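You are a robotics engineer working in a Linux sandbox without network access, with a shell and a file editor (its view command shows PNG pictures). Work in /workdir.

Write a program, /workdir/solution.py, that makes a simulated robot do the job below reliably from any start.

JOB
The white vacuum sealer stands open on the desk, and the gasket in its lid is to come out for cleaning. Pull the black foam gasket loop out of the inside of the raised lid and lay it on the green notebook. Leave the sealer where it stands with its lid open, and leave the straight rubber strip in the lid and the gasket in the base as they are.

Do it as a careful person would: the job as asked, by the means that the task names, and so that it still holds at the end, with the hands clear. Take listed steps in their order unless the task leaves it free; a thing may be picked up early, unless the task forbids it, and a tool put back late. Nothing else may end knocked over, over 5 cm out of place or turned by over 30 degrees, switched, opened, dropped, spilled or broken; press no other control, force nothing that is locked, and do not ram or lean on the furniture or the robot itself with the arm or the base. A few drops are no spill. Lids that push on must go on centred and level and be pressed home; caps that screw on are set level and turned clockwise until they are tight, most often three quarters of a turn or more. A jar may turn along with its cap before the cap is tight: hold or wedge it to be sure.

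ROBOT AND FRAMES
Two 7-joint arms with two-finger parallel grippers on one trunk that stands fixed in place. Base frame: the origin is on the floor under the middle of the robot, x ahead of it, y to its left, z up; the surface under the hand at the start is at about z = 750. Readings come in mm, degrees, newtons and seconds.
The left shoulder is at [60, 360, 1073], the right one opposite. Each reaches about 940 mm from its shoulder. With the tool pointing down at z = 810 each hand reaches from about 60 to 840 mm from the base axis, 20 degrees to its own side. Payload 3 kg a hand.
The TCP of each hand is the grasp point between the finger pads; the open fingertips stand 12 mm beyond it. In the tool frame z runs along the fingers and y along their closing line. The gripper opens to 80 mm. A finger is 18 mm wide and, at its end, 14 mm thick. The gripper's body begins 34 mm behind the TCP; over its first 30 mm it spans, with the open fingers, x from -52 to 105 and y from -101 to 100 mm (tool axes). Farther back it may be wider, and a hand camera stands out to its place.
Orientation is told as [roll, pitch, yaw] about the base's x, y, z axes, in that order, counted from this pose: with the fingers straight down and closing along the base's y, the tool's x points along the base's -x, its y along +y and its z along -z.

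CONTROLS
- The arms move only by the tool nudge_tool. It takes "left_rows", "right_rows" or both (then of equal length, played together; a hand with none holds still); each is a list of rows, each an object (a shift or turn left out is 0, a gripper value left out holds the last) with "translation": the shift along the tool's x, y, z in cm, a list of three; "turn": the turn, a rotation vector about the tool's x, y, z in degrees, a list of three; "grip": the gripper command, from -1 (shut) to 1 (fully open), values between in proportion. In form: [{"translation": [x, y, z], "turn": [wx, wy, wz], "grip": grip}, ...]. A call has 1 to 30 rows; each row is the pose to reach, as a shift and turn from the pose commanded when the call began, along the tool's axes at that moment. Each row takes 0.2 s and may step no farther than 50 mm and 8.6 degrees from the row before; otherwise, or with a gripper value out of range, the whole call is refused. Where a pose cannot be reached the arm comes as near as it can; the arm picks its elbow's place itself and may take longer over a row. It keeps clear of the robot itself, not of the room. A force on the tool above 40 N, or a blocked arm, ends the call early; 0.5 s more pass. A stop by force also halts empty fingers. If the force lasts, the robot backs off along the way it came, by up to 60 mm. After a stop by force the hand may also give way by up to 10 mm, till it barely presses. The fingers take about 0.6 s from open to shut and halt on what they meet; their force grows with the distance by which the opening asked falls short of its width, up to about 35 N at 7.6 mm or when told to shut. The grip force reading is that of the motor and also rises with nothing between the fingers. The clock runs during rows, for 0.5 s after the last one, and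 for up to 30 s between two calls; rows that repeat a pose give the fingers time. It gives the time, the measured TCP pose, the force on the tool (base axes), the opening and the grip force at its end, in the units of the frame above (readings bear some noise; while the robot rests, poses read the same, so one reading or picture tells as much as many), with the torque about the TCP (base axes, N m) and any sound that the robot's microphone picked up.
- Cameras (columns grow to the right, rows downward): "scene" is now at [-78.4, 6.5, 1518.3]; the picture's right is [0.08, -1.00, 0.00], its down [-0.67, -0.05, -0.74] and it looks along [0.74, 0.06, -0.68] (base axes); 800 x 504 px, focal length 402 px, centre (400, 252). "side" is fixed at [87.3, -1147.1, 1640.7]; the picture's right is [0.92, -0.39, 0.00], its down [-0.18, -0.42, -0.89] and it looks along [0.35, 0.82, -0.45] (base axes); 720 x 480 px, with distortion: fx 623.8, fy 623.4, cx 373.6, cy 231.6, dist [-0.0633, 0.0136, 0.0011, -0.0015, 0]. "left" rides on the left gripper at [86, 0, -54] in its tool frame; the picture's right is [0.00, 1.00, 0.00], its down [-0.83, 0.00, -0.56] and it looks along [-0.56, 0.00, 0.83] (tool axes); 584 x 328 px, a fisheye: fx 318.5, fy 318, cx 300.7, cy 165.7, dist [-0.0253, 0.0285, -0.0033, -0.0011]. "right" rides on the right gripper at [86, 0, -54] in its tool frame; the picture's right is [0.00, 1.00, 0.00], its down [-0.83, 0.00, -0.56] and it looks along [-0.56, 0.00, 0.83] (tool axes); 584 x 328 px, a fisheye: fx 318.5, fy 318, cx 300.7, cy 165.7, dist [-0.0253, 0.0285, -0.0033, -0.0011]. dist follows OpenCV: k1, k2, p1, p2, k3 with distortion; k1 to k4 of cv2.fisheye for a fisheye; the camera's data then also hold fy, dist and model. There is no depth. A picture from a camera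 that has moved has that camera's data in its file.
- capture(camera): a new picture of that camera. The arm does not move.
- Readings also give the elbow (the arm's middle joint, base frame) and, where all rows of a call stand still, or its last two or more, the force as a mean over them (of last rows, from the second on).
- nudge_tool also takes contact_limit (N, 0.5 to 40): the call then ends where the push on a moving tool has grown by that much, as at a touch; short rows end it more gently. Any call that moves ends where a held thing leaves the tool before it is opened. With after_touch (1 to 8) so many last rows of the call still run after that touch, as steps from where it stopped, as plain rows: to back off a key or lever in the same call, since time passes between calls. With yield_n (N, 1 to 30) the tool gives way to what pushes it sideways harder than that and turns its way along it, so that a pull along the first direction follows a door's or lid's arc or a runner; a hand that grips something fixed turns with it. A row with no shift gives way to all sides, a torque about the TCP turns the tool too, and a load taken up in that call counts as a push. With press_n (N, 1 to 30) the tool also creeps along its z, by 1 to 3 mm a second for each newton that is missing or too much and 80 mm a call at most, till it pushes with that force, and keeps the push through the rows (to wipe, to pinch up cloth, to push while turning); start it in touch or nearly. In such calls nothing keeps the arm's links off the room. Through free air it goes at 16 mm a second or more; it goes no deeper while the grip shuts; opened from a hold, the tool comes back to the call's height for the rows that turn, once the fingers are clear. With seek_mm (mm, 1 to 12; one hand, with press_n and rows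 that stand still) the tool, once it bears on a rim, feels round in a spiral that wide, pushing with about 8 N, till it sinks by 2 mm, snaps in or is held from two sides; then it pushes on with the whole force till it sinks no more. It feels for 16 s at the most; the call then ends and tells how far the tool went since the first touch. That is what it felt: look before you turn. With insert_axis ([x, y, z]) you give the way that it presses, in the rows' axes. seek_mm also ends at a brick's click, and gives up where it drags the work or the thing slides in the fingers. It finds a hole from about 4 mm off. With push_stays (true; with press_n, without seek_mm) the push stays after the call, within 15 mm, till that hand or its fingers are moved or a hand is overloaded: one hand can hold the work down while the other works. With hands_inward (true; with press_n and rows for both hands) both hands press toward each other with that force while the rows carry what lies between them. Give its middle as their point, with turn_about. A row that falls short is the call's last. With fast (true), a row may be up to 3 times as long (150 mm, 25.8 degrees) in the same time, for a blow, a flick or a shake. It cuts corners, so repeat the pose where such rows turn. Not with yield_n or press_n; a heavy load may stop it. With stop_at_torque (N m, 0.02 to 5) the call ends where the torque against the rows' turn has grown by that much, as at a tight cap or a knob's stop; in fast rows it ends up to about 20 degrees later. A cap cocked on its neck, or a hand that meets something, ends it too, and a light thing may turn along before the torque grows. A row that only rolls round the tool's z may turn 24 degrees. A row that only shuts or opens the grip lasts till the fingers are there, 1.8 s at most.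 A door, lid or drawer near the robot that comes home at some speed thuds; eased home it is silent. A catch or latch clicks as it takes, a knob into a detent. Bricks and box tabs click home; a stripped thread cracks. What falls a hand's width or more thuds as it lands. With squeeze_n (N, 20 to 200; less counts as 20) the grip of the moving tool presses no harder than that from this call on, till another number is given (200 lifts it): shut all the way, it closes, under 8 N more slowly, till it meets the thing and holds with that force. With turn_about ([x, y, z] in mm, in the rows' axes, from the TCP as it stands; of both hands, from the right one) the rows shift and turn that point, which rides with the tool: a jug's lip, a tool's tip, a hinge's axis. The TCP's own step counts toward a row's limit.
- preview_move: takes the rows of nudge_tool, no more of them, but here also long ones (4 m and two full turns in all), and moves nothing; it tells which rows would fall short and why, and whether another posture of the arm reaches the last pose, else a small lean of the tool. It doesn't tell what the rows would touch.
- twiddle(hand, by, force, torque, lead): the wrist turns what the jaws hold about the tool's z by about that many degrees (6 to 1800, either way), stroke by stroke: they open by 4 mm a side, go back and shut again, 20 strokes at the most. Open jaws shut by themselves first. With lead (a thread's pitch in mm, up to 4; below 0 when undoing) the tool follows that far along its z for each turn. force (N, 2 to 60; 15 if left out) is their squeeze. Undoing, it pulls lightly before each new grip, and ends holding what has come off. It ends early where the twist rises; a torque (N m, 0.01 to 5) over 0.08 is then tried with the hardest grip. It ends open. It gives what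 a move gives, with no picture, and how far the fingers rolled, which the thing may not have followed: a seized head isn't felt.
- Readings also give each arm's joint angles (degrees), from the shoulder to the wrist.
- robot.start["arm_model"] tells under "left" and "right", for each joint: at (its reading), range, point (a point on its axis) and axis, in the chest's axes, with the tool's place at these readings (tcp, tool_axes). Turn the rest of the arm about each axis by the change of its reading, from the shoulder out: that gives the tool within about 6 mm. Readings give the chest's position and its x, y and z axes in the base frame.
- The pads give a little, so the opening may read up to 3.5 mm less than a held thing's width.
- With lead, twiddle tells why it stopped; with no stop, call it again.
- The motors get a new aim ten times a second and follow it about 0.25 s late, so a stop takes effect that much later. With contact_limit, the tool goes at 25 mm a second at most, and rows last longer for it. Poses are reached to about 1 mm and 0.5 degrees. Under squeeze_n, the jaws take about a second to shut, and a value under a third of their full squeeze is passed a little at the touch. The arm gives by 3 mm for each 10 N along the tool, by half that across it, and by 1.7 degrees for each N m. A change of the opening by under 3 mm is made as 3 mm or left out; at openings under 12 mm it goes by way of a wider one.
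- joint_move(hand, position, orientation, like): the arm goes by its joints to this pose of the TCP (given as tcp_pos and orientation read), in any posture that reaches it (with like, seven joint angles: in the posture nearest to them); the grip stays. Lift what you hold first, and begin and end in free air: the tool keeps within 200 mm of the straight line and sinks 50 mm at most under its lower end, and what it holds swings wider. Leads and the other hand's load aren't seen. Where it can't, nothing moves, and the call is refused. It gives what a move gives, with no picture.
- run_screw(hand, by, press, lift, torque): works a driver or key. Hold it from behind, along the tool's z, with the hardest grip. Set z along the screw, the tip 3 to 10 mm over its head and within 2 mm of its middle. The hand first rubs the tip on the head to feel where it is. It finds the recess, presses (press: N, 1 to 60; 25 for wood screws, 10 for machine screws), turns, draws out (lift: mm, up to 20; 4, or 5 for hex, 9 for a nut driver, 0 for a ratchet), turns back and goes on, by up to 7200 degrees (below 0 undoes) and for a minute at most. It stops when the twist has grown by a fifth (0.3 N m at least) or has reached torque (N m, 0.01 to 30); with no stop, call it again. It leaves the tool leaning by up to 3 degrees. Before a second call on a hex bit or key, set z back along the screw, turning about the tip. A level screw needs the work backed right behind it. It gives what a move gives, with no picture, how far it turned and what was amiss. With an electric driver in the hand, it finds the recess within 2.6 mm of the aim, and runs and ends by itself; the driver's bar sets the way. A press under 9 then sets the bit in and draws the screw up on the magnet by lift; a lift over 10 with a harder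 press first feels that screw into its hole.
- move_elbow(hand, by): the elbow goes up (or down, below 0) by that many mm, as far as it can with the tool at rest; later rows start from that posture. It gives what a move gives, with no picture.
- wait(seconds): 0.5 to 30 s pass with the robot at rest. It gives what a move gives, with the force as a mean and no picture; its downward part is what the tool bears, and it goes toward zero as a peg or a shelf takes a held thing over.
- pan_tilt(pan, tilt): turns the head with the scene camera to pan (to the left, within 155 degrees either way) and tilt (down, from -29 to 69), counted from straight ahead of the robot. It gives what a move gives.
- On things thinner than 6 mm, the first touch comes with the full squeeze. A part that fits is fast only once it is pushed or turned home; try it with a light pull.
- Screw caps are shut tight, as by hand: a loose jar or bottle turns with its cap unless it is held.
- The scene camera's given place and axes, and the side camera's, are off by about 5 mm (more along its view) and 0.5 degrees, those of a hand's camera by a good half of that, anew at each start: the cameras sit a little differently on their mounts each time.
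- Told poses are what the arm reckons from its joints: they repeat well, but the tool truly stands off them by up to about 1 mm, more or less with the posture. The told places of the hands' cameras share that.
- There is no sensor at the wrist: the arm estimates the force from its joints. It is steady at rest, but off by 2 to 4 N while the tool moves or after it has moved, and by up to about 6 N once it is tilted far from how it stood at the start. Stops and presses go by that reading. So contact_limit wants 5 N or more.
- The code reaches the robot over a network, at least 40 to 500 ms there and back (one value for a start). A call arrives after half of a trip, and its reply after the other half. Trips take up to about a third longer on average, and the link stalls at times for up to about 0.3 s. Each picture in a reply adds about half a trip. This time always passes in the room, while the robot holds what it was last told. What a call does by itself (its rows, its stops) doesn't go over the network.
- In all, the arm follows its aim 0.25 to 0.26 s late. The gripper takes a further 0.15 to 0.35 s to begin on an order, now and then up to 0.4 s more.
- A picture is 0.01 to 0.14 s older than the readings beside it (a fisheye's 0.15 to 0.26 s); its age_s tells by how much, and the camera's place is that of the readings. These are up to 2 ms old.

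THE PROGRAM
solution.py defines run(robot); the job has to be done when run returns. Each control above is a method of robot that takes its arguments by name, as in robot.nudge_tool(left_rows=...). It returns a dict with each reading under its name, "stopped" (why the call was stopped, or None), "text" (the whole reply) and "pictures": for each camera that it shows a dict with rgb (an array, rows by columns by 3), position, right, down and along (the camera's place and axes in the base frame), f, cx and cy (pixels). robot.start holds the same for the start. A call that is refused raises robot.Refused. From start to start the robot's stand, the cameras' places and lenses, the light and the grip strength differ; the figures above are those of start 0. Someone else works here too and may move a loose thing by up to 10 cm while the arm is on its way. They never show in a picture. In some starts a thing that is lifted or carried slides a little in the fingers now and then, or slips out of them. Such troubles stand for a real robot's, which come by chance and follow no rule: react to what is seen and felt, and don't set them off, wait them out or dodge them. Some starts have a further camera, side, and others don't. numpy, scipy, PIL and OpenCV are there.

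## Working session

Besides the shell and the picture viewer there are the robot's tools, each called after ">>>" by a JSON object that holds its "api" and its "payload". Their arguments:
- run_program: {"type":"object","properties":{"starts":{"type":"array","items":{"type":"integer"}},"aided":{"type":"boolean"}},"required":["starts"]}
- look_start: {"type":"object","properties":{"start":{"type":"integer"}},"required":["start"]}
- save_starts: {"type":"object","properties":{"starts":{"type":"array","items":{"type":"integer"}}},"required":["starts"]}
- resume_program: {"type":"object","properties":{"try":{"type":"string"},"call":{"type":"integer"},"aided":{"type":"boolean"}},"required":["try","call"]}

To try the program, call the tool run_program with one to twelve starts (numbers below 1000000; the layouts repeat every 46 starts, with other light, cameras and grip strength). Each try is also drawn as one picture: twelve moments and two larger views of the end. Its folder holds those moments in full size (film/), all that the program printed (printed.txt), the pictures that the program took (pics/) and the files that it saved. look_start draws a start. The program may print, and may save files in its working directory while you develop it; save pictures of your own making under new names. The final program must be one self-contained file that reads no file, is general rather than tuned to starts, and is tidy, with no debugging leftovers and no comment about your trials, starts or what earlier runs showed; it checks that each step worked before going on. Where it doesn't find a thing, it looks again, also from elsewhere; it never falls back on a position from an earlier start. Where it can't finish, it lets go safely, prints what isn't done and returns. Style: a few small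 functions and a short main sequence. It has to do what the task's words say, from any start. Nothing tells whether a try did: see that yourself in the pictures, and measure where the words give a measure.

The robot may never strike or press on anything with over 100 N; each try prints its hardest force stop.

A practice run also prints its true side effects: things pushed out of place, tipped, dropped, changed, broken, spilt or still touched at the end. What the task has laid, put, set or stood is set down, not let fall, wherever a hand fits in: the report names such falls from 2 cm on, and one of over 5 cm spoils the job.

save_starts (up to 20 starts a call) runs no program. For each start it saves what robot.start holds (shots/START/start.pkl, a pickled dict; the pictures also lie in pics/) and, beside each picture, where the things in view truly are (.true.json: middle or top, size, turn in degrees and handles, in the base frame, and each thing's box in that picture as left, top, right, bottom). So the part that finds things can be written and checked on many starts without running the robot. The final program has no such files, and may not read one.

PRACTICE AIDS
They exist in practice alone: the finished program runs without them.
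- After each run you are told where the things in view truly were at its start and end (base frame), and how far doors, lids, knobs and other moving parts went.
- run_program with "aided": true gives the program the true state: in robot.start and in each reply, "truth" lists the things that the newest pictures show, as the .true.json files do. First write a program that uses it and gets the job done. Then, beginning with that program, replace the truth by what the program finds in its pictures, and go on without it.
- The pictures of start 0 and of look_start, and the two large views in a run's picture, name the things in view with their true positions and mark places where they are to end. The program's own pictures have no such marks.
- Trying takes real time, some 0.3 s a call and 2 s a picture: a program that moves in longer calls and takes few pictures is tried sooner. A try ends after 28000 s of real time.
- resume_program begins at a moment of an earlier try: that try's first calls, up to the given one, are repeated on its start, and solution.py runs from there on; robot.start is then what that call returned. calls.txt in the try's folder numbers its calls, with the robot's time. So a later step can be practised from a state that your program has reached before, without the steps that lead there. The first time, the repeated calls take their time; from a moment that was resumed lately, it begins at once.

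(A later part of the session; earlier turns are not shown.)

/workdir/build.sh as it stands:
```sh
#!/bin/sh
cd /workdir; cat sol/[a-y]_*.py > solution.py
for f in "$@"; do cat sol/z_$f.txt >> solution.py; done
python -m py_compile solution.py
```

View /workdir/runs/028_start26/film.png

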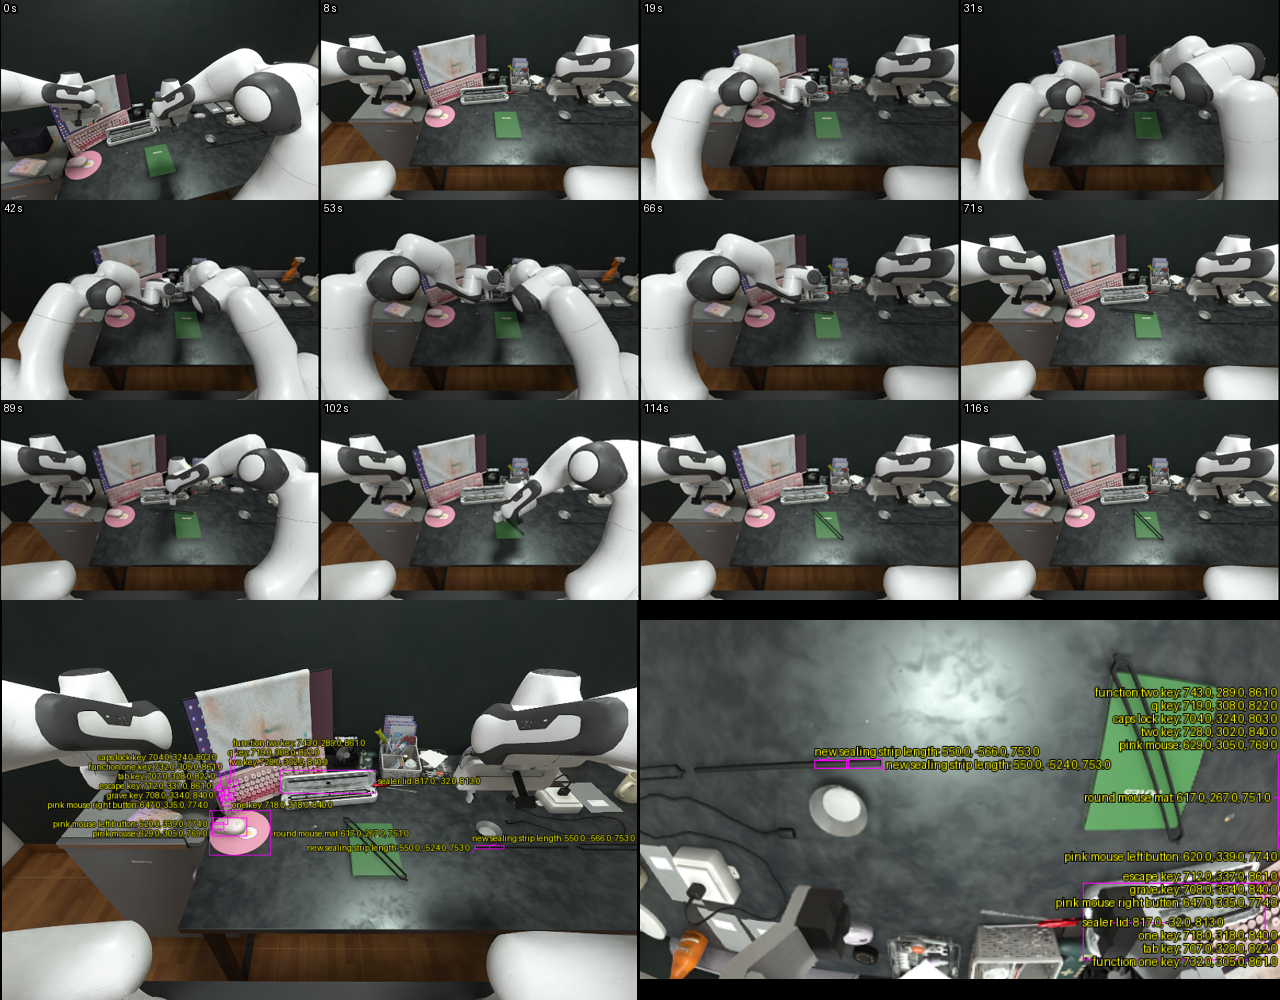

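```bash
cd /workdir && ./build.sh debug && sed -n 30,45p runs/021_start25/calls.txt | cut -c1-160
```

```text
30 56.6 s nudge_tool
31 58.7 s nudge_tool
32 60.4 s nudge_tool
33 63.0 s nudge_tool
34 64.9 s nudge_tool
35 68.8 s joint_move
36 70.2 s nudge_tool
37 73.2 s joint_move
38 74.6 s pan_tilt
39 76.0 s wait
40 76.3 s capture
41 84.7 s pan_tilt
42 86.0 s wait
43 86.4 s capture
44 91.7 s pan_tilt
45 93.1 s wait
```

>>> {"api": "resume_program", "payload": {"try": "021_start25", "call": 37, "aided": true}}

```text
start 25: the program ran to its end; ended at 172 s after 48 calls; force stops 0; side effects: none; picture: runs/029_start25/film.png
truly, at the start (base frame, mm): sealer lid middle [763.0, 18.0, 815.0], turned to 93.0 degrees (shut 0.0, open 93.0); function three key middle [703.0, 323.0, 861.0], slid to -0.0 (shut 0.0, open 3.0); function two key middle [693.0, 339.0, 861.0], slid to -0.0 (shut 0.0, open 3.0); function four key middle [713.0, 307.0, 861.0], slid to -0.0 (shut 0.0, open 3.0); function one key middle [683.0, 355.0, 861.0], slid to -0.0 (shut 0.0, open 3.0); function five key middle [728.0, 283.0, 861.0], slid to -0.0 (shut 0.0, open 3.0); four key middle [699.0, 320.0, 840.0], slid to -0.0 (shut 0.0, open 3.0); three key middle [688.0, 336.0, 840.0], slid to -0.0 (shut 0.0, open 3.0); escape key middle [662.0, 387.0, 861.0], slid to -0.0 (shut 0.0, open 3.0); function six key middle [738.0, 267.0, 861.0], slid to -0.0 (shut 0.0, open 3.0); five key middle [709.0, 304.0, 840.0], slid to -0.0 (shut 0.0, open 3.0); two key middle [678.0, 352.0, 840.0], slid to -0.0 (shut 0.0, open 3.0); six key middle [719.0, 288.0, 840.0], slid to -0.0 (shut 0.0, open 3.0); one key middle [668.0, 368.0, 840.0], slid to -0.0 (shut 0.0, open 3.0); function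 seven key middle [749.0, 250.0, 861.0], slid to -0.0 (shut 0.0, open 3.0); seven key middle [729.0, 272.0, 840.0], slid to -0.0 (shut 0.0, open 3.0)
truly, at the end (base frame, mm): sealer lid middle [767.0, 18.0, 813.0], turned to 100.0 degrees (shut 0.0, open 93.0); escape key middle [662.0, 387.0, 861.0], slid to -0.0 (shut 0.0, open 3.0); grave key middle [658.0, 384.0, 840.0], slid to -0.0 (shut 0.0, open 3.0); pink mouse left button middle [570.0, 389.0, 774.0], slid to -0.0 (shut 0.0, open 1.0); function one key middle [683.0, 355.0, 861.0], slid to -0.0 (shut 0.0, open 3.0); one key middle [668.0, 368.0, 840.0], slid to -0.0 (shut 0.0, open 3.0); tab key middle [657.0, 378.0, 822.0], slid to -0.0 (shut 0.0, open 3.0); new sealing strip length middle [500.0, -474.0, 753.0], turned to -0.0 degrees (shut 0.0, open 50.0); pink mouse right button middle [598.0, 385.0, 774.0], slid to -0.0 (shut 0.0, open 1.0); function two key middle [693.0, 339.0, 861.0], slid to -0.0 (shut 0.0, open 3.0); two key middle [678.0, 352.0, 840.0], slid to -0.0 (shut 0.0, open 3.0); pink mouse middle [579.0, 355.0, 769.0], turned -8.0 degrees; q key middle [669.0, 358.0, 822.0], slid to -0.0 (shut 0.0, open 3.0); caps lock key middle [654.0, 374.0, 803.0], slid to -0.0 (shut 0.0, open 3.0); new sealing strip length middle [500.0, -516.0, 753.0], turned to -0.0 degrees (shut 0.0, open 50.0); three key middle [688.0, 336.0, 840.0], slid to -0.0 (shut 0.0, open 3.0)
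truly, parts that move: sealer lid turns from 0 (shut) to 93 (open) degrees: 93 at the start, 93 to 100 on the way, 100 at the end; function three key slides from 0 (shut) to 3 (open) mm: -0 at the start, -0 to -0 on the way, -0 at the end; function two key slides from 0 (shut) to 3 (open) mm: -0 at the start, -0 to -0 on the way, -0 at the end; function four key slides from 0 (shut) to 3 (open) mm: -0 at the start, -0 to -0 on the way, -0 at the end; function one key slides from 0 (shut) to 3 (open) mm: -0 at the start, -0 to -0 on the way, -0 at the end; function five key slides from 0 (shut) to 3 (open) mm: -0 at the start, -0 to -0 on the way, -0 at the end; four key slides from 0 (shut) to 3 (open) mm: -0 at the start, -0 to -0 on the way, -0 at the end; three key slides from 0 (shut) to 3 (open) mm: -0 at the start, -0 to -0 on the way, -0 at the end
Done: the gasket lies on the notebook and the sealer stands open.
```

```bash
cd /workdir && cut -c1-200 runs/029_start25/log.txt | head -100
```

```text
l 73.2 [ 449.7  399.8 1050.2] F [-0.5 -1.9  1.1] gap 80.2 q [ -1 -26  -4 148  -2  58  -4]  
   fit [-0.3  0.3 -0.5] rv[0.2 0.  0.2] 0.63
r 73.2 [ 449.7 -399.8 1049.8] F [-2.1  1.   0.5] gap 80.2 q [ 11 -27 -16 148  -8  58   1]  
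   fit [-3.7 -0.8  0.6] rv[-0.4 -0.1 -0.2] 0.49
   fit_sealer [769.3  18.7 784. ] rv[0.  0.  7.3] lid 6.1 0.32
   match -0.02
   fit [ 503.4 -118.5  762.5] rv[0. 0. 0.] 0.84
   see_gasket False
   see_gasket False
   see_gasket False
l 101.5 [670.2  15.4 923.7] F [-1.4 -1.7  3.2] gap 80.2 q [ 24  29   8 108 -86  30  21]  
     T [('upper fo', [723.0, 15.0, 786.0], -82.0, 0), ('vacuum s', [720.0, 12.0, 768.0], -82.0, 0)]
l 102.9 [670.3  15.9 924.2] F [-0.9 -1.8  3. ] gap 80.2 q [ 24  29   8 108 -86  30  21]  
   fit_sealer [749.3  20.3 783.7] rv[0.  0.  7.7] lid 10.0 0.28
l 106.5 [694.1  23.  854.2] F [-2.4 -2.6  1.7] gap 60.0 q [ 25  39   5 101 -94  28  28]  
l 107.8 [694.   23.3 854.1] F [-2.2 -2.8  1.2] gap 60.0 q [ 25  39   5 101 -94  28  28]  
   fit_sealer [748.7  21.1 784.3] rv[ 0.1 -0.   7.8] lid 10.0 0.25
   match 0.29
l 111.8 [694.8  23.3 950.1] F [-1.1 -3.   1.9] gap 80.2 q [ 22  29   8 105 -81  29  15]  
l 114.8 [ 450.2  400.3 1050.1] F [-2.4 -2.3  0.8] gap 80.2 q [ -1 -26  -4 149  -2  57  -4]  
r 118.4 [ 718.5 -132.2  908.6] F [-1.1  1.   0.5] gap 60.0 q [ 28  30  -9 113  -8  10  21]  
r 123.3 [ 748.  -128.6  812.9] F [-1.1  0.4  0.9] gap 60.0 q [ 26  45  -8 104  -7   5  20]  
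r 125.5 [ 748.9 -128.6  801.5] F [0.4 0.2 2.3] gap 60.0 q [ 26  47  -8 103  -7   4  21]  
     T [('upper fo', [723.0, 15.0, 786.0], -82.0, 2), ('vacuum s', [720.0, 12.0, 768.0], -82.0, 0)]
r 128.6 [ 739.6 -129.7  798.7] F [-1.2 -0.3 -0.4] gap 60.0 q [ 26  46  -9 105  -7   2  21]  
     T [('upper fo', [723.0, 15.0, 786.0], -82.0, 0), ('vacuum s', [720.0, 12.0, 768.0], -82.0, 0)]
r 130.8 [ 739.8 -130.2  799. ] F [-1.5  0.3 -0.2] gap 16.3 q [ 26  46  -9 105  -7   2  21]  
r 133.8 [ 736.  -126.3  800.4] F [-1.   1.  -0.6] gap 16.3 q [ 48  50 -29 102   3  13  50]  
     T [('vacuum s', [720.0, 12.0, 768.0], -82.0, 0), ('upper fo', [723.0, 17.0, 786.0], -82.0, 0)]
r 135.7 [ 736.  -126.2  800.7] F [-0.7  1.2 -0.3] gap 1.5 q [ 48  50 -29 102   3  13  49]  
     T [('vacuum s', [720.0, 12.0, 768.0], -82.0, 0), ('upper fo', [706.0, 14.0, 788.0], -75.0, 1)]
r 137.3 [ 735.9 -126.6  834.6] F [-0.9 -0.1  0.1] gap 1.5 q [ 49  46 -30 104   2  16  48]  
     T [('upper fo', [705.0, 13.0, 821.0], -75.0, 1), ('vacuum s', [720.0, 12.0, 768.0], -82.0, 0)]
r 142.0 [ 379.8 -192.4  815.7] F [-1.   0.7 -0.2] gap 1.5 q [120  42 -70 152  32  38 104]  
     T [('upper fo', [494.0, -106.0, 801.0], -141.0, 1), ('notebook', [490.0, -120.0, 756.0], -90.0, 0)]
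r 143.3 [ 379.8 -192.   816.1] F [-0.9  0.4 -0.1] gap 1.5 q [120  42 -70 152  32  38 104]  
   fit [717.6 479.6 762.5] rv[ 0.   0.  62.1] 0.31
   fit [ 586.6 -118.5  762.5] rv[0.  0.  0.7] 0.05
   fit [ 498.2 -114.1  762.5] rv[ 0.   0.  -1.6] 0.17
r 156.5 [ 379.4 -192.7  794.9] F [-0.7 -0.2  0.2] gap 1.5 q [115  43 -64 151  34  35 103]  
     T [('notebook', [490.0, -120.0, 756.0], -90.0, 0), ('upper fo', [494.0, -106.0, 780.0], -141.0, 1)]
r 158.1 [ 379.8 -192.8  781.4] F [ 0.  -0.1  1. ] gap 1.5 q [112  44 -61 150  36  33 103]  
     T [('notebook', [490.0, -120.0, 756.0], -90.0, 0), ('upper fo', [493.0, -106.0, 766.0], -140.0, 1)]
r 160.0 [ 379.7 -192.9  781.4] F [ 0.1 -0.1  1.3] gap 18.6 q [112  44 -61 150  36  33 103]  
     T [('notebook', [490.0, -120.0, 756.0], -90.0, 0), ('upper fo', [497.0, -106.0, 766.0], -140.0, 0)]
r 162.1 [ 379.6 -192.7  841.5] F [-0.2 -0.1 -0.7] gap 18.6 q [125  41 -77 153  29  41 104]  
r 163.8 [ 379.5 -193.1  950.6] F [-0.8  0.6 -0.4] gap 79.8 q [ 143   50 -102  152   27   60   97]  
r 168.5 [ 449.7 -400.1 1050.3] F [-0.9  1.2  0.3] gap 79.8 q [ 12 -27 -17 148  -8  58   1]  
   fit_sealer [768.6  19.  784. ] rv[0.  0.  7.4] lid 7.1 0.28
   match -0.03
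   fit [ 504.2 -118.7  762.5] rv[ 0.   0.  -0.5] 0.79
   see_gasket [ 520.3 -103.7  753. ] 40
PRINT Done: the gasket lies on the notebook and the sealer stands open.
```

```bash
cd /workdir && ./build.sh && wc -l solution.py && grep -n "log(\|truth\|DROPS\|open(" solution.py; md5sum solution.py
```

```text
602 solution.py
142:        self.light = np.log(grey + 5)
cc0008aed51abd1184553ec189ec8758  solution.py
```

>>> {"api": "run_program", "payload": {"starts": [101,102,103,104,105,106,107,108,109,110,111,112]}}

```text
start 101: the program ran to its end; ended at 81 s after 46 calls; force stops 0; side effects: none; picture: runs/030_start101/film.png
truly, at the start (base frame, mm): sealer lid middle [813.0, 18.0, 815.0], turned to 93.0 degrees (shut 0.0, open 93.0); notebook middle [540.0, -120.0, 756.0], turned -90.0 degrees; new sealing strip length middle [550.0, -474.0, 753.0], turned to -0.0 degrees (shut 0.0, open 50.0); steel screw dish middle [612.0, -515.0, 760.0], turned -90.0 degrees; new sealing strip length middle [550.0, -516.0, 753.0], turned to -0.0 degrees (shut 0.0, open 50.0); function one key middle [733.0, 355.0, 861.0], slid to -0.0 (shut 0.0, open 3.0); escape key middle [712.0, 387.0, 861.0], slid to -0.0 (shut 0.0, open 3.0); pink mouse top button middle [631.0, 367.0, 783.0], slid to -0.0 (shut 0.0, open 1.0); function two key middle [743.0, 339.0, 861.0], slid to -0.0 (shut 0.0, open 3.0); function three key middle [753.0, 323.0, 861.0], slid to -0.0 (shut 0.0, open 3.0); round mouse mat middle [618.0, 317.0, 751.0], turned -90.0 degrees; function four key middle [763.0, 307.0, 861.0], slid to -0.0 (shut 0.0, open 3.0); one key middle [718.0, 368.0, 840.0], slid to -0.0 (shut 0.0, open 3.0); pink mouse middle [629.0, 355.0, 769.0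], turned -8.0 degrees; two key middle [728.0, 352.0, 840.0], slid to -0.0 (shut 0.0, open 3.0); grave key middle [708.0, 384.0, 840.0], slid to -0.0 (shut 0.0, open 3.0)
truly, at the end (base frame, mm): sealer lid middle [817.0, 18.0, 813.0], turned to 100.0 degrees (shut 0.0, open 93.0); new sealing strip length middle [550.0, -474.0, 753.0], turned to -0.0 degrees (shut 0.0, open 50.0); escape key middle [712.0, 387.0, 861.0], slid to -0.0 (shut 0.0, open 3.0); pink mouse left button middle [620.0, 389.0, 774.0], slid to -0.0 (shut 0.0, open 1.0); pink mouse top button middle [631.0, 367.0, 783.0], slid to -0.0 (shut 0.0, open 1.0); grave key middle [708.0, 384.0, 840.0], slid to -0.0 (shut 0.0, open 3.0); pink mouse wheel middle [634.0, 391.0, 772.0], turned to 0.0 degrees (shut 0.0, open 360.0); new sealing strip length middle [550.0, -516.0, 753.0], turned to -0.0 degrees (shut 0.0, open 50.0); pink mouse middle [629.0, 355.0, 769.0], turned -8.0 degrees; pink mouse right button middle [648.0, 385.0, 774.0], slid to -0.0 (shut 0.0, open 1.0); one key middle [718.0, 368.0, 840.0], slid to -0.0 (shut 0.0, open 3.0); function one key middle [733.0, 355.0, 861.0], slid to -0.0 (shut 0.0, open 3.0); tab key middle [707.0, 378.0, 822.0], slid to -0.0 (shut 0.0, open 3.0); new sealing strip length middle [550.0, -558.0, 753.0], turned to 0.0 degrees (shut 0.0, open 50.0); two key middle [728.0, 352.0, 840.0], slid to -0.0 (shut 0.0, open 3.0); round mouse mat middle [618.0, 317.0, 751.0], turned -90.0 degrees
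truly, parts that move: sealer lid turns from 0 (shut) to 93 (open) degrees: 93 at the start, 93 to 100 on the way, 100 at the end; new sealing strip length turns from 0 (shut) to 50 (open) degrees: -0 at the start, -0 to -0 on the way, -0 at the end; new sealing strip length turns from 0 (shut) to 50 (open) degrees: -0 at the start, -0 to -0 on the way, -0 at the end; function one key slides from 0 (shut) to 3 (open) mm: -0 at the start, -0 to -0 on the way, -0 at the end; escape key slides from 0 (shut) to 3 (open) mm: -0 at the start, -0 to -0 on the way, -0 at the end; pink mouse top button slides from 0 (shut) to 1 (open) mm: -0 at the start, -0 to -0 on the way, -0 at the end; function two key slides from 0 (shut) to 3 (open) mm: -0 at the start, -0 to -0 on the way, -0 at the end; function three key slides from 0 (shut) to 3 (open) mm: -0 at the start, -0 to -0 on the way, -0 at the end
Done: the gasket lies on the notebook and the sealer stands open.

start 102: the program ran to its end; ended at 86 s after 46 calls; force stops 0; side effects: none; picture: runs/030_start102/film.png
truly, at the start (base frame, mm): sealer lid middle [763.0, 18.0, 815.0], turned to 93.0 degrees (shut 0.0, open 93.0); function one key middle [683.0, 355.0, 861.0], slid to -0.0 (shut 0.0, open 3.0); escape key middle [662.0, 387.0, 861.0], slid to -0.0 (shut 0.0, open 3.0); function two key middle [693.0, 339.0, 861.0], slid to -0.0 (shut 0.0, open 3.0); function three key middle [703.0, 323.0, 861.0], slid to -0.0 (shut 0.0, open 3.0); function four key middle [713.0, 307.0, 861.0], slid to -0.0 (shut 0.0, open 3.0); one key middle [668.0, 368.0, 840.0], slid to -0.0 (shut 0.0, open 3.0); two key middle [678.0, 352.0, 840.0], slid to -0.0 (shut 0.0, open 3.0); grave key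 middle [658.0, 384.0, 840.0], slid to -0.0 (shut 0.0, open 3.0); three key middle [688.0, 336.0, 840.0], slid to -0.0 (shut 0.0, open 3.0); four key middle [699.0, 320.0, 840.0], slid to -0.0 (shut 0.0, open 3.0); function five key middle [728.0, 283.0, 861.0], slid to -0.0 (shut 0.0, open 3.0); five key middle [709.0, 304.0, 840.0], slid to -0.0 (shut 0.0, open 3.0); q key middle [669.0, 358.0, 822.0], slid to -0.0 (shut 0.0, open 3.0); tab key middle [657.0, 378.0, 822.0], slid to -0.0 (shut 0.0, open 3.0); w key middle [680.0, 342.0, 822.0], slid to -0.0 (shut 0.0, open 3.0)
truly, at the end (base frame, mm): sealer lid middle [767.0, 18.0, 813.0], turned to 100.0 degrees (shut 0.0, open 93.0); escape key middle [662.0, 387.0, 861.0], slid to -0.0 (shut 0.0, open 3.0); grave key middle [658.0, 384.0, 840.0], slid to -0.0 (shut 0.0, open 3.0); pink mouse left button middle [570.0, 389.0, 774.0], slid to -0.0 (shut 0.0, open 1.0); function one key middle [683.0, 355.0, 861.0], slid to -0.0 (shut 0.0, open 3.0); one key middle [668.0, 368.0, 840.0], slid to -0.0 (shut 0.0, open 3.0); tab key middle [657.0, 378.0, 822.0], slid to -0.0 (shut 0.0, open 3.0); new sealing strip length middle [500.0, -474.0, 753.0], turned to -0.0 degrees (shut 0.0, open 50.0); pink mouse right button middle [598.0, 385.0, 774.0], slid to -0.0 (shut 0.0, open 1.0); function two key middle [693.0, 339.0, 861.0], slid to -0.0 (shut 0.0, open 3.0); two key middle [678.0, 352.0, 840.0], slid to -0.0 (shut 0.0, open 3.0); pink mouse middle [579.0, 355.0, 769.0], turned -8.0 degrees; q key middle [669.0, 358.0, 822.0], slid to -0.0 (shut 0.0, open 3.0); caps lock key middle [654.0, 374.0, 803.0], slid to -0.0 (shut 0.0, open 3.0); new sealing strip length middle [500.0, -516.0, 753.0], turned to -0.0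 degrees (shut 0.0, open 50.0); three key middle [688.0, 336.0, 840.0], slid to -0.0 (shut 0.0, open 3.0)
truly, parts that move: sealer lid turns from 0 (shut) to 93 (open) degrees: 93 at the start, 93 to 100 on the way, 100 at the end; function one key slides from 0 (shut) to 3 (open) mm: -0 at the start, -0 to -0 on the way, -0 at the end; escape key slides from 0 (shut) to 3 (open) mm: -0 at the start, -0 to -0 on the way, -0 at the end; function two key slides from 0 (shut) to 3 (open) mm: -0 at the start, -0 to -0 on the way, -0 at the end; function three key slides from 0 (shut) to 3 (open) mm: -0 at the start, -0 to -0 on the way, -0 at the end; function four key slides from 0 (shut) to 3 (open) mm: -0 at the start, -0 to -0 on the way, -0 at the end; one key slides from 0 (shut) to 3 (open) mm: -0 at the start, -0 to -0 on the way, -0 at the end; two key slides from 0 (shut) to 3 (open) mm: -0 at the start, -0 to -0 on the way, -0 at the end
Done: the gasket lies on the notebook and the sealer stands open.

start 103: the program ran to its end; ended at 80 s after 46 calls; force stops 0; side effects: none; picture: runs/030_start103/film.png
truly, at the start (base frame, mm): sealer lid middle [813.0, -32.0, 815.0], turned to 93.0 degrees (shut 0.0, open 93.0); escape key middle [712.0, 337.0, 861.0], slid to -0.0 (shut 0.0, open 3.0); function one key middle [732.0, 305.0, 861.0], slid to -0.0 (shut 0.0, open 3.0); function two key middle [743.0, 289.0, 861.0], slid to -0.0 (shut 0.0, open 3.0); grave key middle [708.0, 334.0, 840.0], slid to -0.0 (shut 0.0, open 3.0); function three key middle [753.0, 273.0, 861.0], slid to -0.0 (shut 0.0, open 3.0); one key middle [718.0, 318.0, 840.0], slid to -0.0 (shut 0.0, open 3.0); two key middle [728.0, 302.0, 840.0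], slid to -0.0 (shut 0.0, open 3.0); function four key middle [763.0, 257.0, 861.0], slid to -0.0 (shut 0.0, open 3.0); three key middle [738.0, 286.0, 840.0], slid to -0.0 (shut 0.0, open 3.0); four key middle [749.0, 270.0, 840.0], slid to -0.0 (shut 0.0, open 3.0); tab key middle [707.0, 328.0, 822.0], slid to -0.0 (shut 0.0, open 3.0); q key middle [719.0, 308.0, 822.0], slid to -0.0 (shut 0.0, open 3.0); function five key middle [778.0, 233.0, 861.0], slid to -0.0 (shut 0.0, open 3.0); w key middle [730.0, 292.0, 822.0], slid to -0.0 (shut 0.0, open 3.0); five key middle [759.0, 254.0, 840.0], slid to -0.0 (shut 0.0, open 3.0)
truly, at the end (base frame, mm): sealer lid middle [817.0, -32.0, 813.0], turned to 100.0 degrees (shut 0.0, open 93.0); escape key middle [712.0, 337.0, 861.0], slid to -0.0 (shut 0.0, open 3.0); pink mouse left button middle [620.0, 339.0, 774.0], slid to -0.0 (shut 0.0, open 1.0); new sealing strip length middle [550.0, -524.0, 753.0], turned to -0.0 degrees (shut 0.0, open 50.0); grave key middle [708.0, 334.0, 840.0], slid to -0.0 (shut 0.0, open 3.0); pink mouse right button middle [647.0, 335.0, 774.0], slid to -0.0 (shut 0.0, open 1.0); one key middle [718.0, 318.0, 840.0], slid to -0.0 (shut 0.0, open 3.0); pink mouse middle [629.0, 305.0, 769.0], turned -8.0 degrees; tab key middle [707.0, 328.0, 822.0], slid to -0.0 (shut 0.0, open 3.0); function one key middle [732.0, 305.0, 861.0], slid to -0.0 (shut 0.0, open 3.0); new sealing strip length middle [550.0, -566.0, 753.0], turned to -0.0 degrees (shut 0.0, open 50.0); two key middle [728.0, 302.0, 840.0], slid to -0.0 (shut 0.0, open 3.0); caps lock key middle [704.0, 324.0, 803.0], slid to -0.0 (shut 0.0, open 3.0); q key middle [719.0, 308.0, 822.0], slid to -0.0 (shut 0.0, open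 3.0); function two key middle [743.0, 289.0, 861.0], slid to -0.0 (shut 0.0, open 3.0); round mouse mat middle [617.0, 267.0, 751.0], turned -90.0 degrees
truly, parts that move: sealer lid turns from 0 (shut) to 93 (open) degrees: 93 at the start, 93 to 100 on the way, 100 at the end; escape key slides from 0 (shut) to 3 (open) mm: -0 at the start, -0 to -0 on the way, -0 at the end; function one key slides from 0 (shut) to 3 (open) mm: -0 at the start, -0 to -0 on the way, -0 at the end; function two key slides from 0 (shut) to 3 (open) mm: -0 at the start, -0 to -0 on the way, -0 at the end; grave key slides from 0 (shut) to 3 (open) mm: -0 at the start, -0 to -0 on the way, -0 at the end; function three key slides from 0 (shut) to 3 (open) mm: -0 at the start, -0 to -0 on the way, -0 at the end; one key slides from 0 (shut) to 3 (open) mm: -0 at the start, -0 to -0 on the way, -0 at the end; two key slides from 0 (shut) to 3 (open) mm: -0 at the start, -0 to -0 on the way, -0 at the end
Done: the gasket lies on the notebook and the sealer stands open.

start 104: the program ran to its end; ended at 89 s after 46 calls; force stops 0; side effects: none; picture: runs/030_start104/film.png
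truly, at the start (base frame, mm): sealer lid middle [813.0, 68.0, 815.0], turned to 93.0 degrees (shut 0.0, open 93.0); new sealing strip length middle [550.0, -424.0, 753.0], turned to -0.0 degrees (shut 0.0, open 50.0); notebook middle [540.0, -70.0, 756.0], turned -90.0 degrees; steel screw dish middle [612.0, -465.0, 760.0], turned -90.0 degrees; function two key middle [743.0, 389.0, 861.0], slid to -0.0 (shut 0.0, open 3.0); function three key middle [753.0, 373.0, 861.0], slid to -0.0 (shut 0.0, open 3.0); function one key middle [732.0, 405.0, 861.0], slid to -0.0 (shut 0.0, open 3.0); function four key middle [763.0, 357.0, 861.0], slid to -0.0 (shut 0.0, open 3.0); new sealing strip length middle [550.0, -466.0, 753.0], turned to -0.0 degrees (shut 0.0, open 50.0); escape key middle [712.0, 437.0, 861.0], slid to -0.0 (shut 0.0, open 3.0); function five key middle [778.0, 333.0, 861.0], slid to -0.0 (shut 0.0, open 3.0); stained hand towel middle [870.0, 298.0, 1013.0], its own corners [[749.0, 437.0, 898.0], [942.0, 131.0, 894.0], [973.0, 150.0, 846.0], [786.0, 454.0, 842.0]], 10% lying open; function six key middle [788.0, 317.0, 861.0], slid to -0.0 (shut 0.0, open 3.0); three key middle [738.0, 386.0, 840.0], slid to -0.0 (shut 0.0, open 3.0); four key middle [749.0, 370.0, 840.0], slid to -0.0 (shut 0.0, open 3.0); two key middle [728.0, 402.0, 840.0], slid to -0.0 (shut 0.0, open 3.0)
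truly, at the end (base frame, mm): sealer lid middle [817.0, 68.0, 813.0], turned to 100.0 degrees (shut 0.0, open 93.0); new sealing strip length middle [550.0, -424.0, 753.0], turned to -0.0 degrees (shut 0.0, open 50.0); new sealing strip length middle [550.0, -466.0, 753.0], turned to -0.0 degrees (shut 0.0, open 50.0); escape key middle [712.0, 437.0, 861.0], slid to -0.0 (shut 0.0, open 3.0); pink mouse left button middle [620.0, 439.0, 774.0], slid to -0.0 (shut 0.0, open 1.0); new sealing strip length middle [550.0, -508.0, 753.0], turned to 0.0 degrees (shut 0.0, open 50.0); grave key middle [708.0, 434.0, 840.0], slid to -0.0 (shut 0.0, open 3.0); pink mouse middle [629.0, 405.0, 769.0], turned -8.0 degrees; function one key middle [732.0, 405.0, 861.0], slid to -0.0 (shut 0.0, open 3.0); one key middle [718.0, 418.0, 840.0], slid to -0.0 (shut 0.0, open 3.0); steel screw dish middle [612.0, -465.0, 760.0], turned -90.0 degrees; pink mouse right button middle [647.0, 435.0, 774.0], slid to -0.0 (shut 0.0, open 1.0); round mouse mat middle [617.0, 367.0, 751.0], turned -90.0 degrees; tab key middle [707.0, 428.0, 822.0], slid to -0.0 (shut 0.0, open 3.0); new sealing strip middle [550.0, -550.0, 754.0], turned -90.0 degrees; two key middle [728.0, 402.0, 840.0], slid to -0.0 (shut 0.0, open 3.0)
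truly, parts that move: sealer lid turns from 0 (shut) to 93 (open) degrees: 93 at the start, 93 to 100 on the way, 100 at the end; new sealing strip length turns from 0 (shut) to 50 (open) degrees: -0 at the start, -0 to -0 on the way, -0 at the end; function two key slides from 0 (shut) to 3 (open) mm: -0 at the start, -0 to -0 on the way, -0 at the end; function three key slides from 0 (shut) to 3 (open) mm: -0 at the start, -0 to -0 on the way, -0 at the end; function one key slides from 0 (shut) to 3 (open) mm: -0 at the start, -0 to -0 on the way, -0 at the end; function four key slides from 0 (shut) to 3 (open) mm: -0 at the start, -0 to -0 on the way, -0 at the end; new sealing strip length turns from 0 (shut) to 50 (open) degrees: -0 at the start, -0 to -0 on the way, -0 at the end; escape key slides from 0 (shut) to 3 (open) mm: -0 at the start, -0 to -0 on the way, -0 at the end
Done: the gasket lies on the notebook and the sealer stands open.

start 105: the program ran to its end; ended at 83 s after 46 calls; force stops 0; side effects: none; picture: runs/030_start105/film.png
truly, at the start (base frame, mm): sealer lid middle [863.0, 18.0, 815.0], turned to 93.0 degrees (shut 0.0, open 93.0); round mouse mat middle [668.0, 317.0, 751.0], turned -90.0 degrees; notebook middle [590.0, -120.0, 756.0], turned -90.0 degrees; pink mouse middle [679.0, 355.0, 769.0], turned -8.0 degrees; rubber sealing strip length middle [871.0, -108.0, 829.0], turned to -0.0 degrees (shut 0.0, open 50.0); pink mouse left button middle [670.0, 389.0, 774.0], slid to -0.0 (shut 0.0, open 1.0); scrap of tape middle [687.0, 68.0, 751.0], turned -70.0 degrees; function one key middle [783.0, 355.0, 861.0], slid to -0.0 (shut 0.0, open 3.0); escape key middle [762.0, 387.0, 861.0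], slid to -0.0 (shut 0.0, open 3.0); function two key middle [793.0, 339.0, 861.0], slid to -0.0 (shut 0.0, open 3.0); rubber sealing strip length middle [865.0, -67.0, 829.0], turned to 0.0 degrees (shut 0.0, open 50.0); function three key middle [803.0, 323.0, 861.0], slid to -0.0 (shut 0.0, open 3.0); one key middle [768.0, 368.0, 840.0], slid to -0.0 (shut 0.0, open 3.0); two key middle [778.0, 352.0, 840.0], slid to -0.0 (shut 0.0, open 3.0); pink mouse right button middle [698.0, 385.0, 774.0], slid to -0.0 (shut 0.0, open 1.0); grave key middle [758.0, 384.0, 840.0], slid to -0.0 (shut 0.0, open 3.0)
truly, at the end (base frame, mm): sealer lid middle [867.0, 18.0, 813.0], turned to 100.0 degrees (shut 0.0, open 93.0); new sealing strip length middle [600.0, -474.0, 753.0], turned to -0.0 degrees (shut 0.0, open 50.0); new sealing strip length middle [600.0, -516.0, 753.0], turned to -0.0 degrees (shut 0.0, open 50.0); pink mouse left button middle [670.0, 389.0, 774.0], slid to -0.0 (shut 0.0, open 1.0); escape key middle [762.0, 387.0, 861.0], slid to -0.0 (shut 0.0, open 3.0); new sealing strip length middle [600.0, -558.0, 753.0], turned to 0.0 degrees (shut 0.0, open 50.0); pink mouse middle [679.0, 355.0, 769.0], turned -8.0 degrees; pink mouse right button middle [698.0, 385.0, 774.0], slid to -0.0 (shut 0.0, open 1.0); grave key middle [758.0, 384.0, 840.0], slid to -0.0 (shut 0.0, open 3.0); steel screw dish middle [662.0, -515.0, 760.0], turned -90.0 degrees; round mouse mat middle [668.0, 317.0, 751.0], turned -90.0 degrees; one key middle [768.0, 368.0, 840.0], slid to -0.0 (shut 0.0, open 3.0); tab key middle [757.0, 378.0, 822.0], slid to -0.0 (shut 0.0, open 3.0); function one key middle [783.0, 355.0, 861.0], slid to -0.0 (shut 0.0, open 3.0); new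 sealing strip middle [600.0, -600.0, 754.0], turned -90.0 degrees; two key middle [778.0, 352.0, 840.0], slid to -0.0 (shut 0.0, open 3.0)
truly, parts that move: sealer lid turns from 0 (shut) to 93 (open) degrees: 93 at the start, 93 to 100 on the way, 100 at the end; rubber sealing strip length turns from 0 (shut) to 50 (open) degrees: -0 at the start, -0 to -0 on the way, -0 at the end; pink mouse left button slides from 0 (shut) to 1 (open) mm: -0 at the start, -0 to -0 on the way, -0 at the end; function one key slides from 0 (shut) to 3 (open) mm: -0 at the start, -0 to -0 on the way, -0 at the end; escape key slides from 0 (shut) to 3 (open) mm: -0 at the start, -0 to -0 on the way, -0 at the end; function two key slides from 0 (shut) to 3 (open) mm: -0 at the start, -0 to -0 on the way, -0 at the end; rubber sealing strip length turns from 0 (shut) to 50 (open) degrees: 0 at the start, 0 to 0 on the way, -0 at the end; function three key slides from 0 (shut) to 3 (open) mm: -0 at the start, -0 to -0 on the way, -0 at the end
Done: the gasket lies on the notebook and the sealer stands open.

start 106: the program ran to its end; ended at 87 s after 46 calls; force stops 0; side effects: none; picture: runs/030_start106/film.png
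truly, at the start (base frame, mm): sealer lid middle [813.0, 18.0, 815.0], turned to 93.0 degrees (shut 0.0, open 93.0); stained hand towel middle [870.0, 247.0, 1013.0], its own corners [[749.0, 387.0, 898.0], [942.0, 80.0, 894.0], [973.0, 100.0, 846.0], [786.0, 404.0, 842.0]], 10% lying open; function four key middle [763.0, 307.0, 861.0], slid to -0.0 (shut 0.0, open 3.0); function three key middle [753.0, 323.0, 861.0], slid to -0.0 (shut 0.0, open 3.0); function two key middle [743.0, 339.0, 861.0], slid to -0.0 (shut 0.0, open 3.0); function five key middle [778.0, 283.0, 861.0], slid to -0.0 (shut 0.0, open 3.0); function one key middle [733.0, 355.0, 861.0], slid to -0.0 (shut 0.0, open 3.0); function six key middle [788.0, 267.0, 861.0], slid to -0.0 (shut 0.0, open 3.0); function seven key middle [799.0, 250.0, 861.0], slid to -0.0 (shut 0.0, open 3.0); five key middle [759.0, 304.0, 840.0], slid to -0.0 (shut 0.0, open 3.0); four key middle [749.0, 320.0, 840.0], slid to -0.0 (shut 0.0, open 3.0); escape key middle [712.0, 387.0, 861.0], slid to -0.0 (shut 0.0, open 3.0); six key middle [769.0, 288.0, 840.0], slid to -0.0 (shut 0.0, open 3.0); three key middle [738.0, 336.0, 840.0], slid to -0.0 (shut 0.0, open 3.0); function eight key middle [809.0, 234.0, 861.0], slid to -0.0 (shut 0.0, open 3.0); seven key middle [779.0, 272.0, 840.0], slid to -0.0 (shut 0.0, open 3.0)
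truly, at the end (base frame, mm): sealer lid middle [817.0, 18.0, 813.0], turned to 100.0 degrees (shut 0.0, open 93.0); new sealing strip length middle [550.0, -474.0, 753.0], turned to -0.0 degrees (shut 0.0, open 50.0); escape key middle [712.0, 387.0, 861.0], slid to -0.0 (shut 0.0, open 3.0); pink mouse left button middle [620.0, 389.0, 774.0], slid to -0.0 (shut 0.0, open 1.0); grave key middle [708.0, 384.0, 840.0], slid to -0.0 (shut 0.0, open 3.0); new sealing strip length middle [550.0, -516.0, 753.0], turned to -0.0 degrees (shut 0.0, open 50.0); pink mouse middle [629.0, 355.0, 769.0], turned -8.0 degrees; pink mouse right button middle [648.0, 385.0, 774.0], slid to -0.0 (shut 0.0, open 1.0); one key middle [718.0, 368.0, 840.0], slid to -0.0 (shut 0.0, open 3.0); function one key middle [733.0, 355.0, 861.0], slid to -0.0 (shut 0.0, open 3.0); tab key middle [707.0, 378.0, 822.0], slid to -0.0 (shut 0.0, open 3.0); new sealing strip length middle [550.0, -558.0, 753.0], turned to 0.0 degrees (shut 0.0, open 50.0); two key middle [728.0, 352.0, 840.0], slid to -0.0 (shut 0.0, open 3.0); round mouse mat middle [618.0, 317.0, 751.0], turned -90.0 degrees; function two key middle [743.0, 339.0, 861.0], slid to -0.0 (shut 0.0, open 3.0); steel screw dish middle [612.0, -515.0, 760.0], turned -90.0 degrees
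truly, parts that move: sealer lid turns from 0 (shut) to 93 (open) degrees: 93 at the start, 93 to 100 on the way, 100 at the end; function four key slides from 0 (shut) to 3 (open) mm: -0 at the start, -0 to -0 on the way, -0 at the end; function three key slides from 0 (shut) to 3 (open) mm: -0 at the start, -0 to -0 on the way, -0 at the end; function two key slides from 0 (shut) to 3 (open) mm: -0 at the start, -0 to -0 on the way, -0 at the end; function five key slides from 0 (shut) to 3 (open) mm: -0 at the start, -0 to -0 on the way, -0 at the end; function one key slides from 0 (shut) to 3 (open) mm: -0 at the start, -0 to -0 on the way, -0 at the end; function six key slides from 0 (shut) to 3 (open) mm: -0 at the start, -0 to -0 on the way, -0 at the end; function seven key slides from 0 (shut) to 3 (open) mm: -0 at the start, -0 to -0 on the way, -0 at the end
Done: the gasket lies on the notebook and the sealer stands open.

start 107: the program ran to its end; ended at 88 s after 46 calls; force stops 0; side effects: none; picture: runs/030_start107/film.png
truly, at the start (base frame, mm): sealer lid middle [763.0, 18.0, 815.0], turned to 93.0 degrees (shut 0.0, open 93.0); function three key middle [703.0, 323.0, 861.0], slid to -0.0 (shut 0.0, open 3.0); function four key middle [713.0, 307.0, 861.0], slid to -0.0 (shut 0.0, open 3.0); function two key middle [693.0, 339.0, 861.0], slid to -0.0 (shut 0.0, open 3.0); function one key middle [683.0, 355.0, 861.0], slid to -0.0 (shut 0.0, open 3.0); function five key middle [728.0, 283.0, 861.0], slid to -0.0 (shut 0.0, open 3.0); function six key middle [738.0, 267.0, 861.0], slid to -0.0 (shut 0.0, open 3.0); four key middle [699.0, 320.0, 840.0], slid to -0.0 (shut 0.0, open 3.0); five key middle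 [709.0, 304.0, 840.0], slid to -0.0 (shut 0.0, open 3.0); three key middle [688.0, 336.0, 840.0], slid to -0.0 (shut 0.0, open 3.0); six key middle [719.0, 288.0, 840.0], slid to -0.0 (shut 0.0, open 3.0); two key middle [678.0, 352.0, 840.0], slid to -0.0 (shut 0.0, open 3.0); escape key middle [662.0, 387.0, 861.0], slid to -0.0 (shut 0.0, open 3.0); function seven key middle [749.0, 250.0, 861.0], slid to -0.0 (shut 0.0, open 3.0); seven key middle [729.0, 272.0, 840.0], slid to -0.0 (shut 0.0, open 3.0); one key middle [668.0, 368.0, 840.0], slid to -0.0 (shut 0.0, open 3.0)
truly, at the end (base frame, mm): sealer lid middle [767.0, 18.0, 813.0], turned to 100.0 degrees (shut 0.0, open 93.0); escape key middle [662.0, 387.0, 861.0], slid to -0.0 (shut 0.0, open 3.0); grave key middle [658.0, 384.0, 840.0], slid to -0.0 (shut 0.0, open 3.0); pink mouse left button middle [570.0, 389.0, 774.0], slid to -0.0 (shut 0.0, open 1.0); function one key middle [683.0, 355.0, 861.0], slid to -0.0 (shut 0.0, open 3.0); one key middle [668.0, 368.0, 840.0], slid to -0.0 (shut 0.0, open 3.0); tab key middle [657.0, 378.0, 822.0], slid to -0.0 (shut 0.0, open 3.0); new sealing strip length middle [500.0, -474.0, 753.0], turned to -0.0 degrees (shut 0.0, open 50.0); pink mouse right button middle [598.0, 385.0, 774.0], slid to -0.0 (shut 0.0, open 1.0); function two key middle [693.0, 339.0, 861.0], slid to -0.0 (shut 0.0, open 3.0); two key middle [678.0, 352.0, 840.0], slid to -0.0 (shut 0.0, open 3.0); pink mouse middle [579.0, 355.0, 769.0], turned -8.0 degrees; q key middle [669.0, 358.0, 822.0], slid to -0.0 (shut 0.0, open 3.0); caps lock key middle [654.0, 374.0, 803.0], slid to -0.0 (shut 0.0, open 3.0); new sealing strip length middle [500.0, -516.0, 753.0], turned to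 -0.0 degrees (shut 0.0, open 50.0); three key middle [688.0, 336.0, 840.0], slid to -0.0 (shut 0.0, open 3.0)
truly, parts that move: sealer lid turns from 0 (shut) to 93 (open) degrees: 93 at the start, 93 to 100 on the way, 100 at the end; function three key slides from 0 (shut) to 3 (open) mm: -0 at the start, -0 to -0 on the way, -0 at the end; function four key slides from 0 (shut) to 3 (open) mm: -0 at the start, -0 to -0 on the way, -0 at the end; function two key slides from 0 (shut) to 3 (open) mm: -0 at the start, -0 to -0 on the way, -0 at the end; function one key slides from 0 (shut) to 3 (open) mm: -0 at the start, -0 to -0 on the way, -0 at the end; function five key slides from 0 (shut) to 3 (open) mm: -0 at the start, -0 to -0 on the way, -0 at the end; function six key slides from 0 (shut) to 3 (open) mm: -0 at the start, -0 to -0 on the way, -0 at the end; four key slides from 0 (shut) to 3 (open) mm: -0 at the start, -0 to -0 on the way, -0 at the end
Done: the gasket lies on the notebook and the sealer stands open.

start 108: the program ran to its end; ended at 79 s after 46 calls; force stops 0; side effects: none; picture: runs/030_start108/film.png
truly, at the start (base frame, mm): sealer lid middle [813.0, -32.0, 815.0], turned to 93.0 degrees (shut 0.0, open 93.0); function four key middle [763.0, 257.0, 861.0], slid to -0.0 (shut 0.0, open 3.0); function three key middle [753.0, 273.0, 861.0], slid to -0.0 (shut 0.0, open 3.0); function five key middle [778.0, 233.0, 861.0], slid to -0.0 (shut 0.0, open 3.0); function two key middle [743.0, 289.0, 861.0], slid to -0.0 (shut 0.0, open 3.0); function six key middle [788.0, 217.0, 861.0], slid to -0.0 (shut 0.0, open 3.0); function one key middle [732.0, 305.0, 861.0], slid to -0.0 (shut 0.0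, open 3.0); function seven key middle [799.0, 201.0, 861.0], slid to -0.0 (shut 0.0, open 3.0); five key middle [759.0, 254.0, 840.0], slid to -0.0 (shut 0.0, open 3.0); four key middle [749.0, 270.0, 840.0], slid to -0.0 (shut 0.0, open 3.0); six key middle [769.0, 238.0, 840.0], slid to -0.0 (shut 0.0, open 3.0); three key middle [738.0, 286.0, 840.0], slid to -0.0 (shut 0.0, open 3.0); seven key middle [779.0, 222.0, 840.0], slid to -0.0 (shut 0.0, open 3.0); function eight key middle [809.0, 185.0, 861.0], slid to -0.0 (shut 0.0, open 3.0); two key middle [728.0, 302.0, 840.0], slid to -0.0 (shut 0.0, open 3.0); eight key middle [789.0, 206.0, 840.0], slid to -0.0 (shut 0.0, open 3.0)
truly, at the end (base frame, mm): sealer lid middle [817.0, -32.0, 813.0], turned to 100.0 degrees (shut 0.0, open 93.0); escape key middle [712.0, 337.0, 861.0], slid to -0.0 (shut 0.0, open 3.0); pink mouse left button middle [620.0, 339.0, 774.0], slid to -0.0 (shut 0.0, open 1.0); new sealing strip length middle [550.0, -524.0, 753.0], turned to -0.0 degrees (shut 0.0, open 50.0); grave key middle [708.0, 334.0, 840.0], slid to -0.0 (shut 0.0, open 3.0); pink mouse right button middle [647.0, 335.0, 774.0], slid to -0.0 (shut 0.0, open 1.0); one key middle [718.0, 318.0, 840.0], slid to -0.0 (shut 0.0, open 3.0); pink mouse middle [629.0, 305.0, 769.0], turned -8.0 degrees; tab key middle [707.0, 328.0, 822.0], slid to -0.0 (shut 0.0, open 3.0); function one key middle [732.0, 305.0, 861.0], slid to -0.0 (shut 0.0, open 3.0); new sealing strip length middle [550.0, -566.0, 753.0], turned to -0.0 degrees (shut 0.0, open 50.0); two key middle [728.0, 302.0, 840.0], slid to -0.0 (shut 0.0, open 3.0); caps lock key middle [704.0, 324.0, 803.0], slid to -0.0 (shut 0.0, open 3.0); q key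 middle [719.0, 308.0, 822.0], slid to -0.0 (shut 0.0, open 3.0); function two key middle [743.0, 289.0, 861.0], slid to -0.0 (shut 0.0, open 3.0); round mouse mat middle [617.0, 267.0, 751.0], turned -90.0 degrees
truly, parts that move: sealer lid turns from 0 (shut) to 93 (open) degrees: 93 at the start, 93 to 100 on the way, 100 at the end; function four key slides from 0 (shut) to 3 (open) mm: -0 at the start, -0 to -0 on the way, -0 at the end; function three key slides from 0 (shut) to 3 (open) mm: -0 at the start, -0 to -0 on the way, -0 at the end; function five key slides from 0 (shut) to 3 (open) mm: -0 at the start, -0 to -0 on the way, -0 at the end; function two key slides from 0 (shut) to 3 (open) mm: -0 at the start, -0 to -0 on the way, -0 at the end; function six key slides from 0 (shut) to 3 (open) mm: -0 at the start, -0 to -0 on the way, -0 at the end; function one key slides from 0 (shut) to 3 (open) mm: -0 at the start, -0 to -0 on the way, -0 at the end; function seven key slides from 0 (shut) to 3 (open) mm: -0 at the start, -0 to -0 on the way, -0 at the end
Done: the gasket lies on the notebook and the sealer stands open.

start 109: the program ran to its end; ended at 77 s after 46 calls; force stops 0; side effects: none; picture: runs/030_start109/film.png
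truly, at the start (base frame, mm): sealer lid middle [813.0, 68.0, 815.0], turned to 93.0 degrees (shut 0.0, open 93.0); function one key middle [733.0, 405.0, 861.0], slid to -0.0 (shut 0.0, open 3.0); function two key middle [743.0, 389.0, 861.0], slid to -0.0 (shut 0.0, open 3.0); function three key middle [753.0, 373.0, 861.0], slid to -0.0 (shut 0.0, open 3.0); escape key middle [712.0, 437.0, 861.0], slid to -0.0 (shut 0.0, open 3.0); function four key middle [763.0, 357.0, 861.0], slid to -0.0 (shut 0.0, open 3.0); two key middle [728.0, 402.0, 840.0], slid to -0.0 (shut 0.0, open 3.0); three key middle [738.0, 386.0, 840.0], slid to -0.0 (shut 0.0, open 3.0); function five key middle [778.0, 333.0, 861.0], slid to -0.0 (shut 0.0, open 3.0); one key middle [718.0, 418.0, 840.0], slid to -0.0 (shut 0.0, open 3.0); four key middle [749.0, 370.0, 840.0], slid to -0.0 (shut 0.0, open 3.0); grave key middle [708.0, 434.0, 840.0], slid to -0.0 (shut 0.0, open 3.0); five key middle [759.0, 354.0, 840.0], slid to -0.0 (shut 0.0, open 3.0); function six key middle [788.0, 317.0, 861.0], slid to -0.0 (shut 0.0, open 3.0); six key middle [769.0, 338.0, 840.0], slid to -0.0 (shut 0.0, open 3.0); w key middle [730.0, 392.0, 822.0], slid to -0.0 (shut 0.0, open 3.0)
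truly, at the end (base frame, mm): sealer lid middle [817.0, 68.0, 813.0], turned to 100.0 degrees (shut 0.0, open 93.0); new sealing strip length middle [550.0, -424.0, 753.0], turned to -0.0 degrees (shut 0.0, open 50.0); new sealing strip length middle [550.0, -466.0, 753.0], turned to -0.0 degrees (shut 0.0, open 50.0); escape key middle [712.0, 437.0, 861.0], slid to -0.0 (shut 0.0, open 3.0); pink mouse left button middle [620.0, 439.0, 774.0], slid to -0.0 (shut 0.0, open 1.0); new sealing strip length middle [550.0, -508.0, 753.0], turned to 0.0 degrees (shut 0.0, open 50.0); grave key middle [708.0, 434.0, 840.0], slid to -0.0 (shut 0.0, open 3.0); pink mouse middle [629.0, 405.0, 769.0], turned -8.0 degrees; function one key middle [733.0, 405.0, 861.0], slid to -0.0 (shut 0.0, open 3.0); steel screw dish middle [612.0, -465.0, 760.0], turned -90.0 degrees; one key middle [718.0, 418.0, 840.0], slid to -0.0 (shut 0.0, open 3.0); pink mouse right button middle [648.0, 435.0, 774.0], slid to -0.0 (shut 0.0, open 1.0); round mouse mat middle [618.0, 367.0, 751.0], turned -90.0 degrees; tab key middle [707.0, 428.0, 822.0], slid to -0.0 (shut 0.0, open 3.0); new sealing strip middle [550.0, -550.0, 754.0], turned -90.0 degrees; two key middle [728.0, 402.0, 840.0], slid to -0.0 (shut 0.0, open 3.0)
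truly, parts that move: sealer lid turns from 0 (shut) to 93 (open) degrees: 93 at the start, 93 to 100 on the way, 100 at the end; function one key slides from 0 (shut) to 3 (open) mm: -0 at the start, -0 to -0 on the way, -0 at the end; function two key slides from 0 (shut) to 3 (open) mm: -0 at the start, -0 to -0 on the way, -0 at the end; function three key slides from 0 (shut) to 3 (open) mm: -0 at the start, -0 to -0 on the way, -0 at the end; escape key slides from 0 (shut) to 3 (open) mm: -0 at the start, -0 to -0 on the way, -0 at the end; function four key slides from 0 (shut) to 3 (open) mm: -0 at the start, -0 to -0 on the way, -0 at the end; two key slides from 0 (shut) to 3 (open) mm: -0 at the start, -0 to -0 on the way, -0 at the end; three key slides from 0 (shut) to 3 (open) mm: -0 at the start, -0 to -0 on the way, -0 at the end
Done: the gasket lies on the notebook and the sealer stands open.

start 110: the program ran to its end; ended at 76 s after 46 calls; force stops 0; side effects: none; picture: runs/030_start110/film.png
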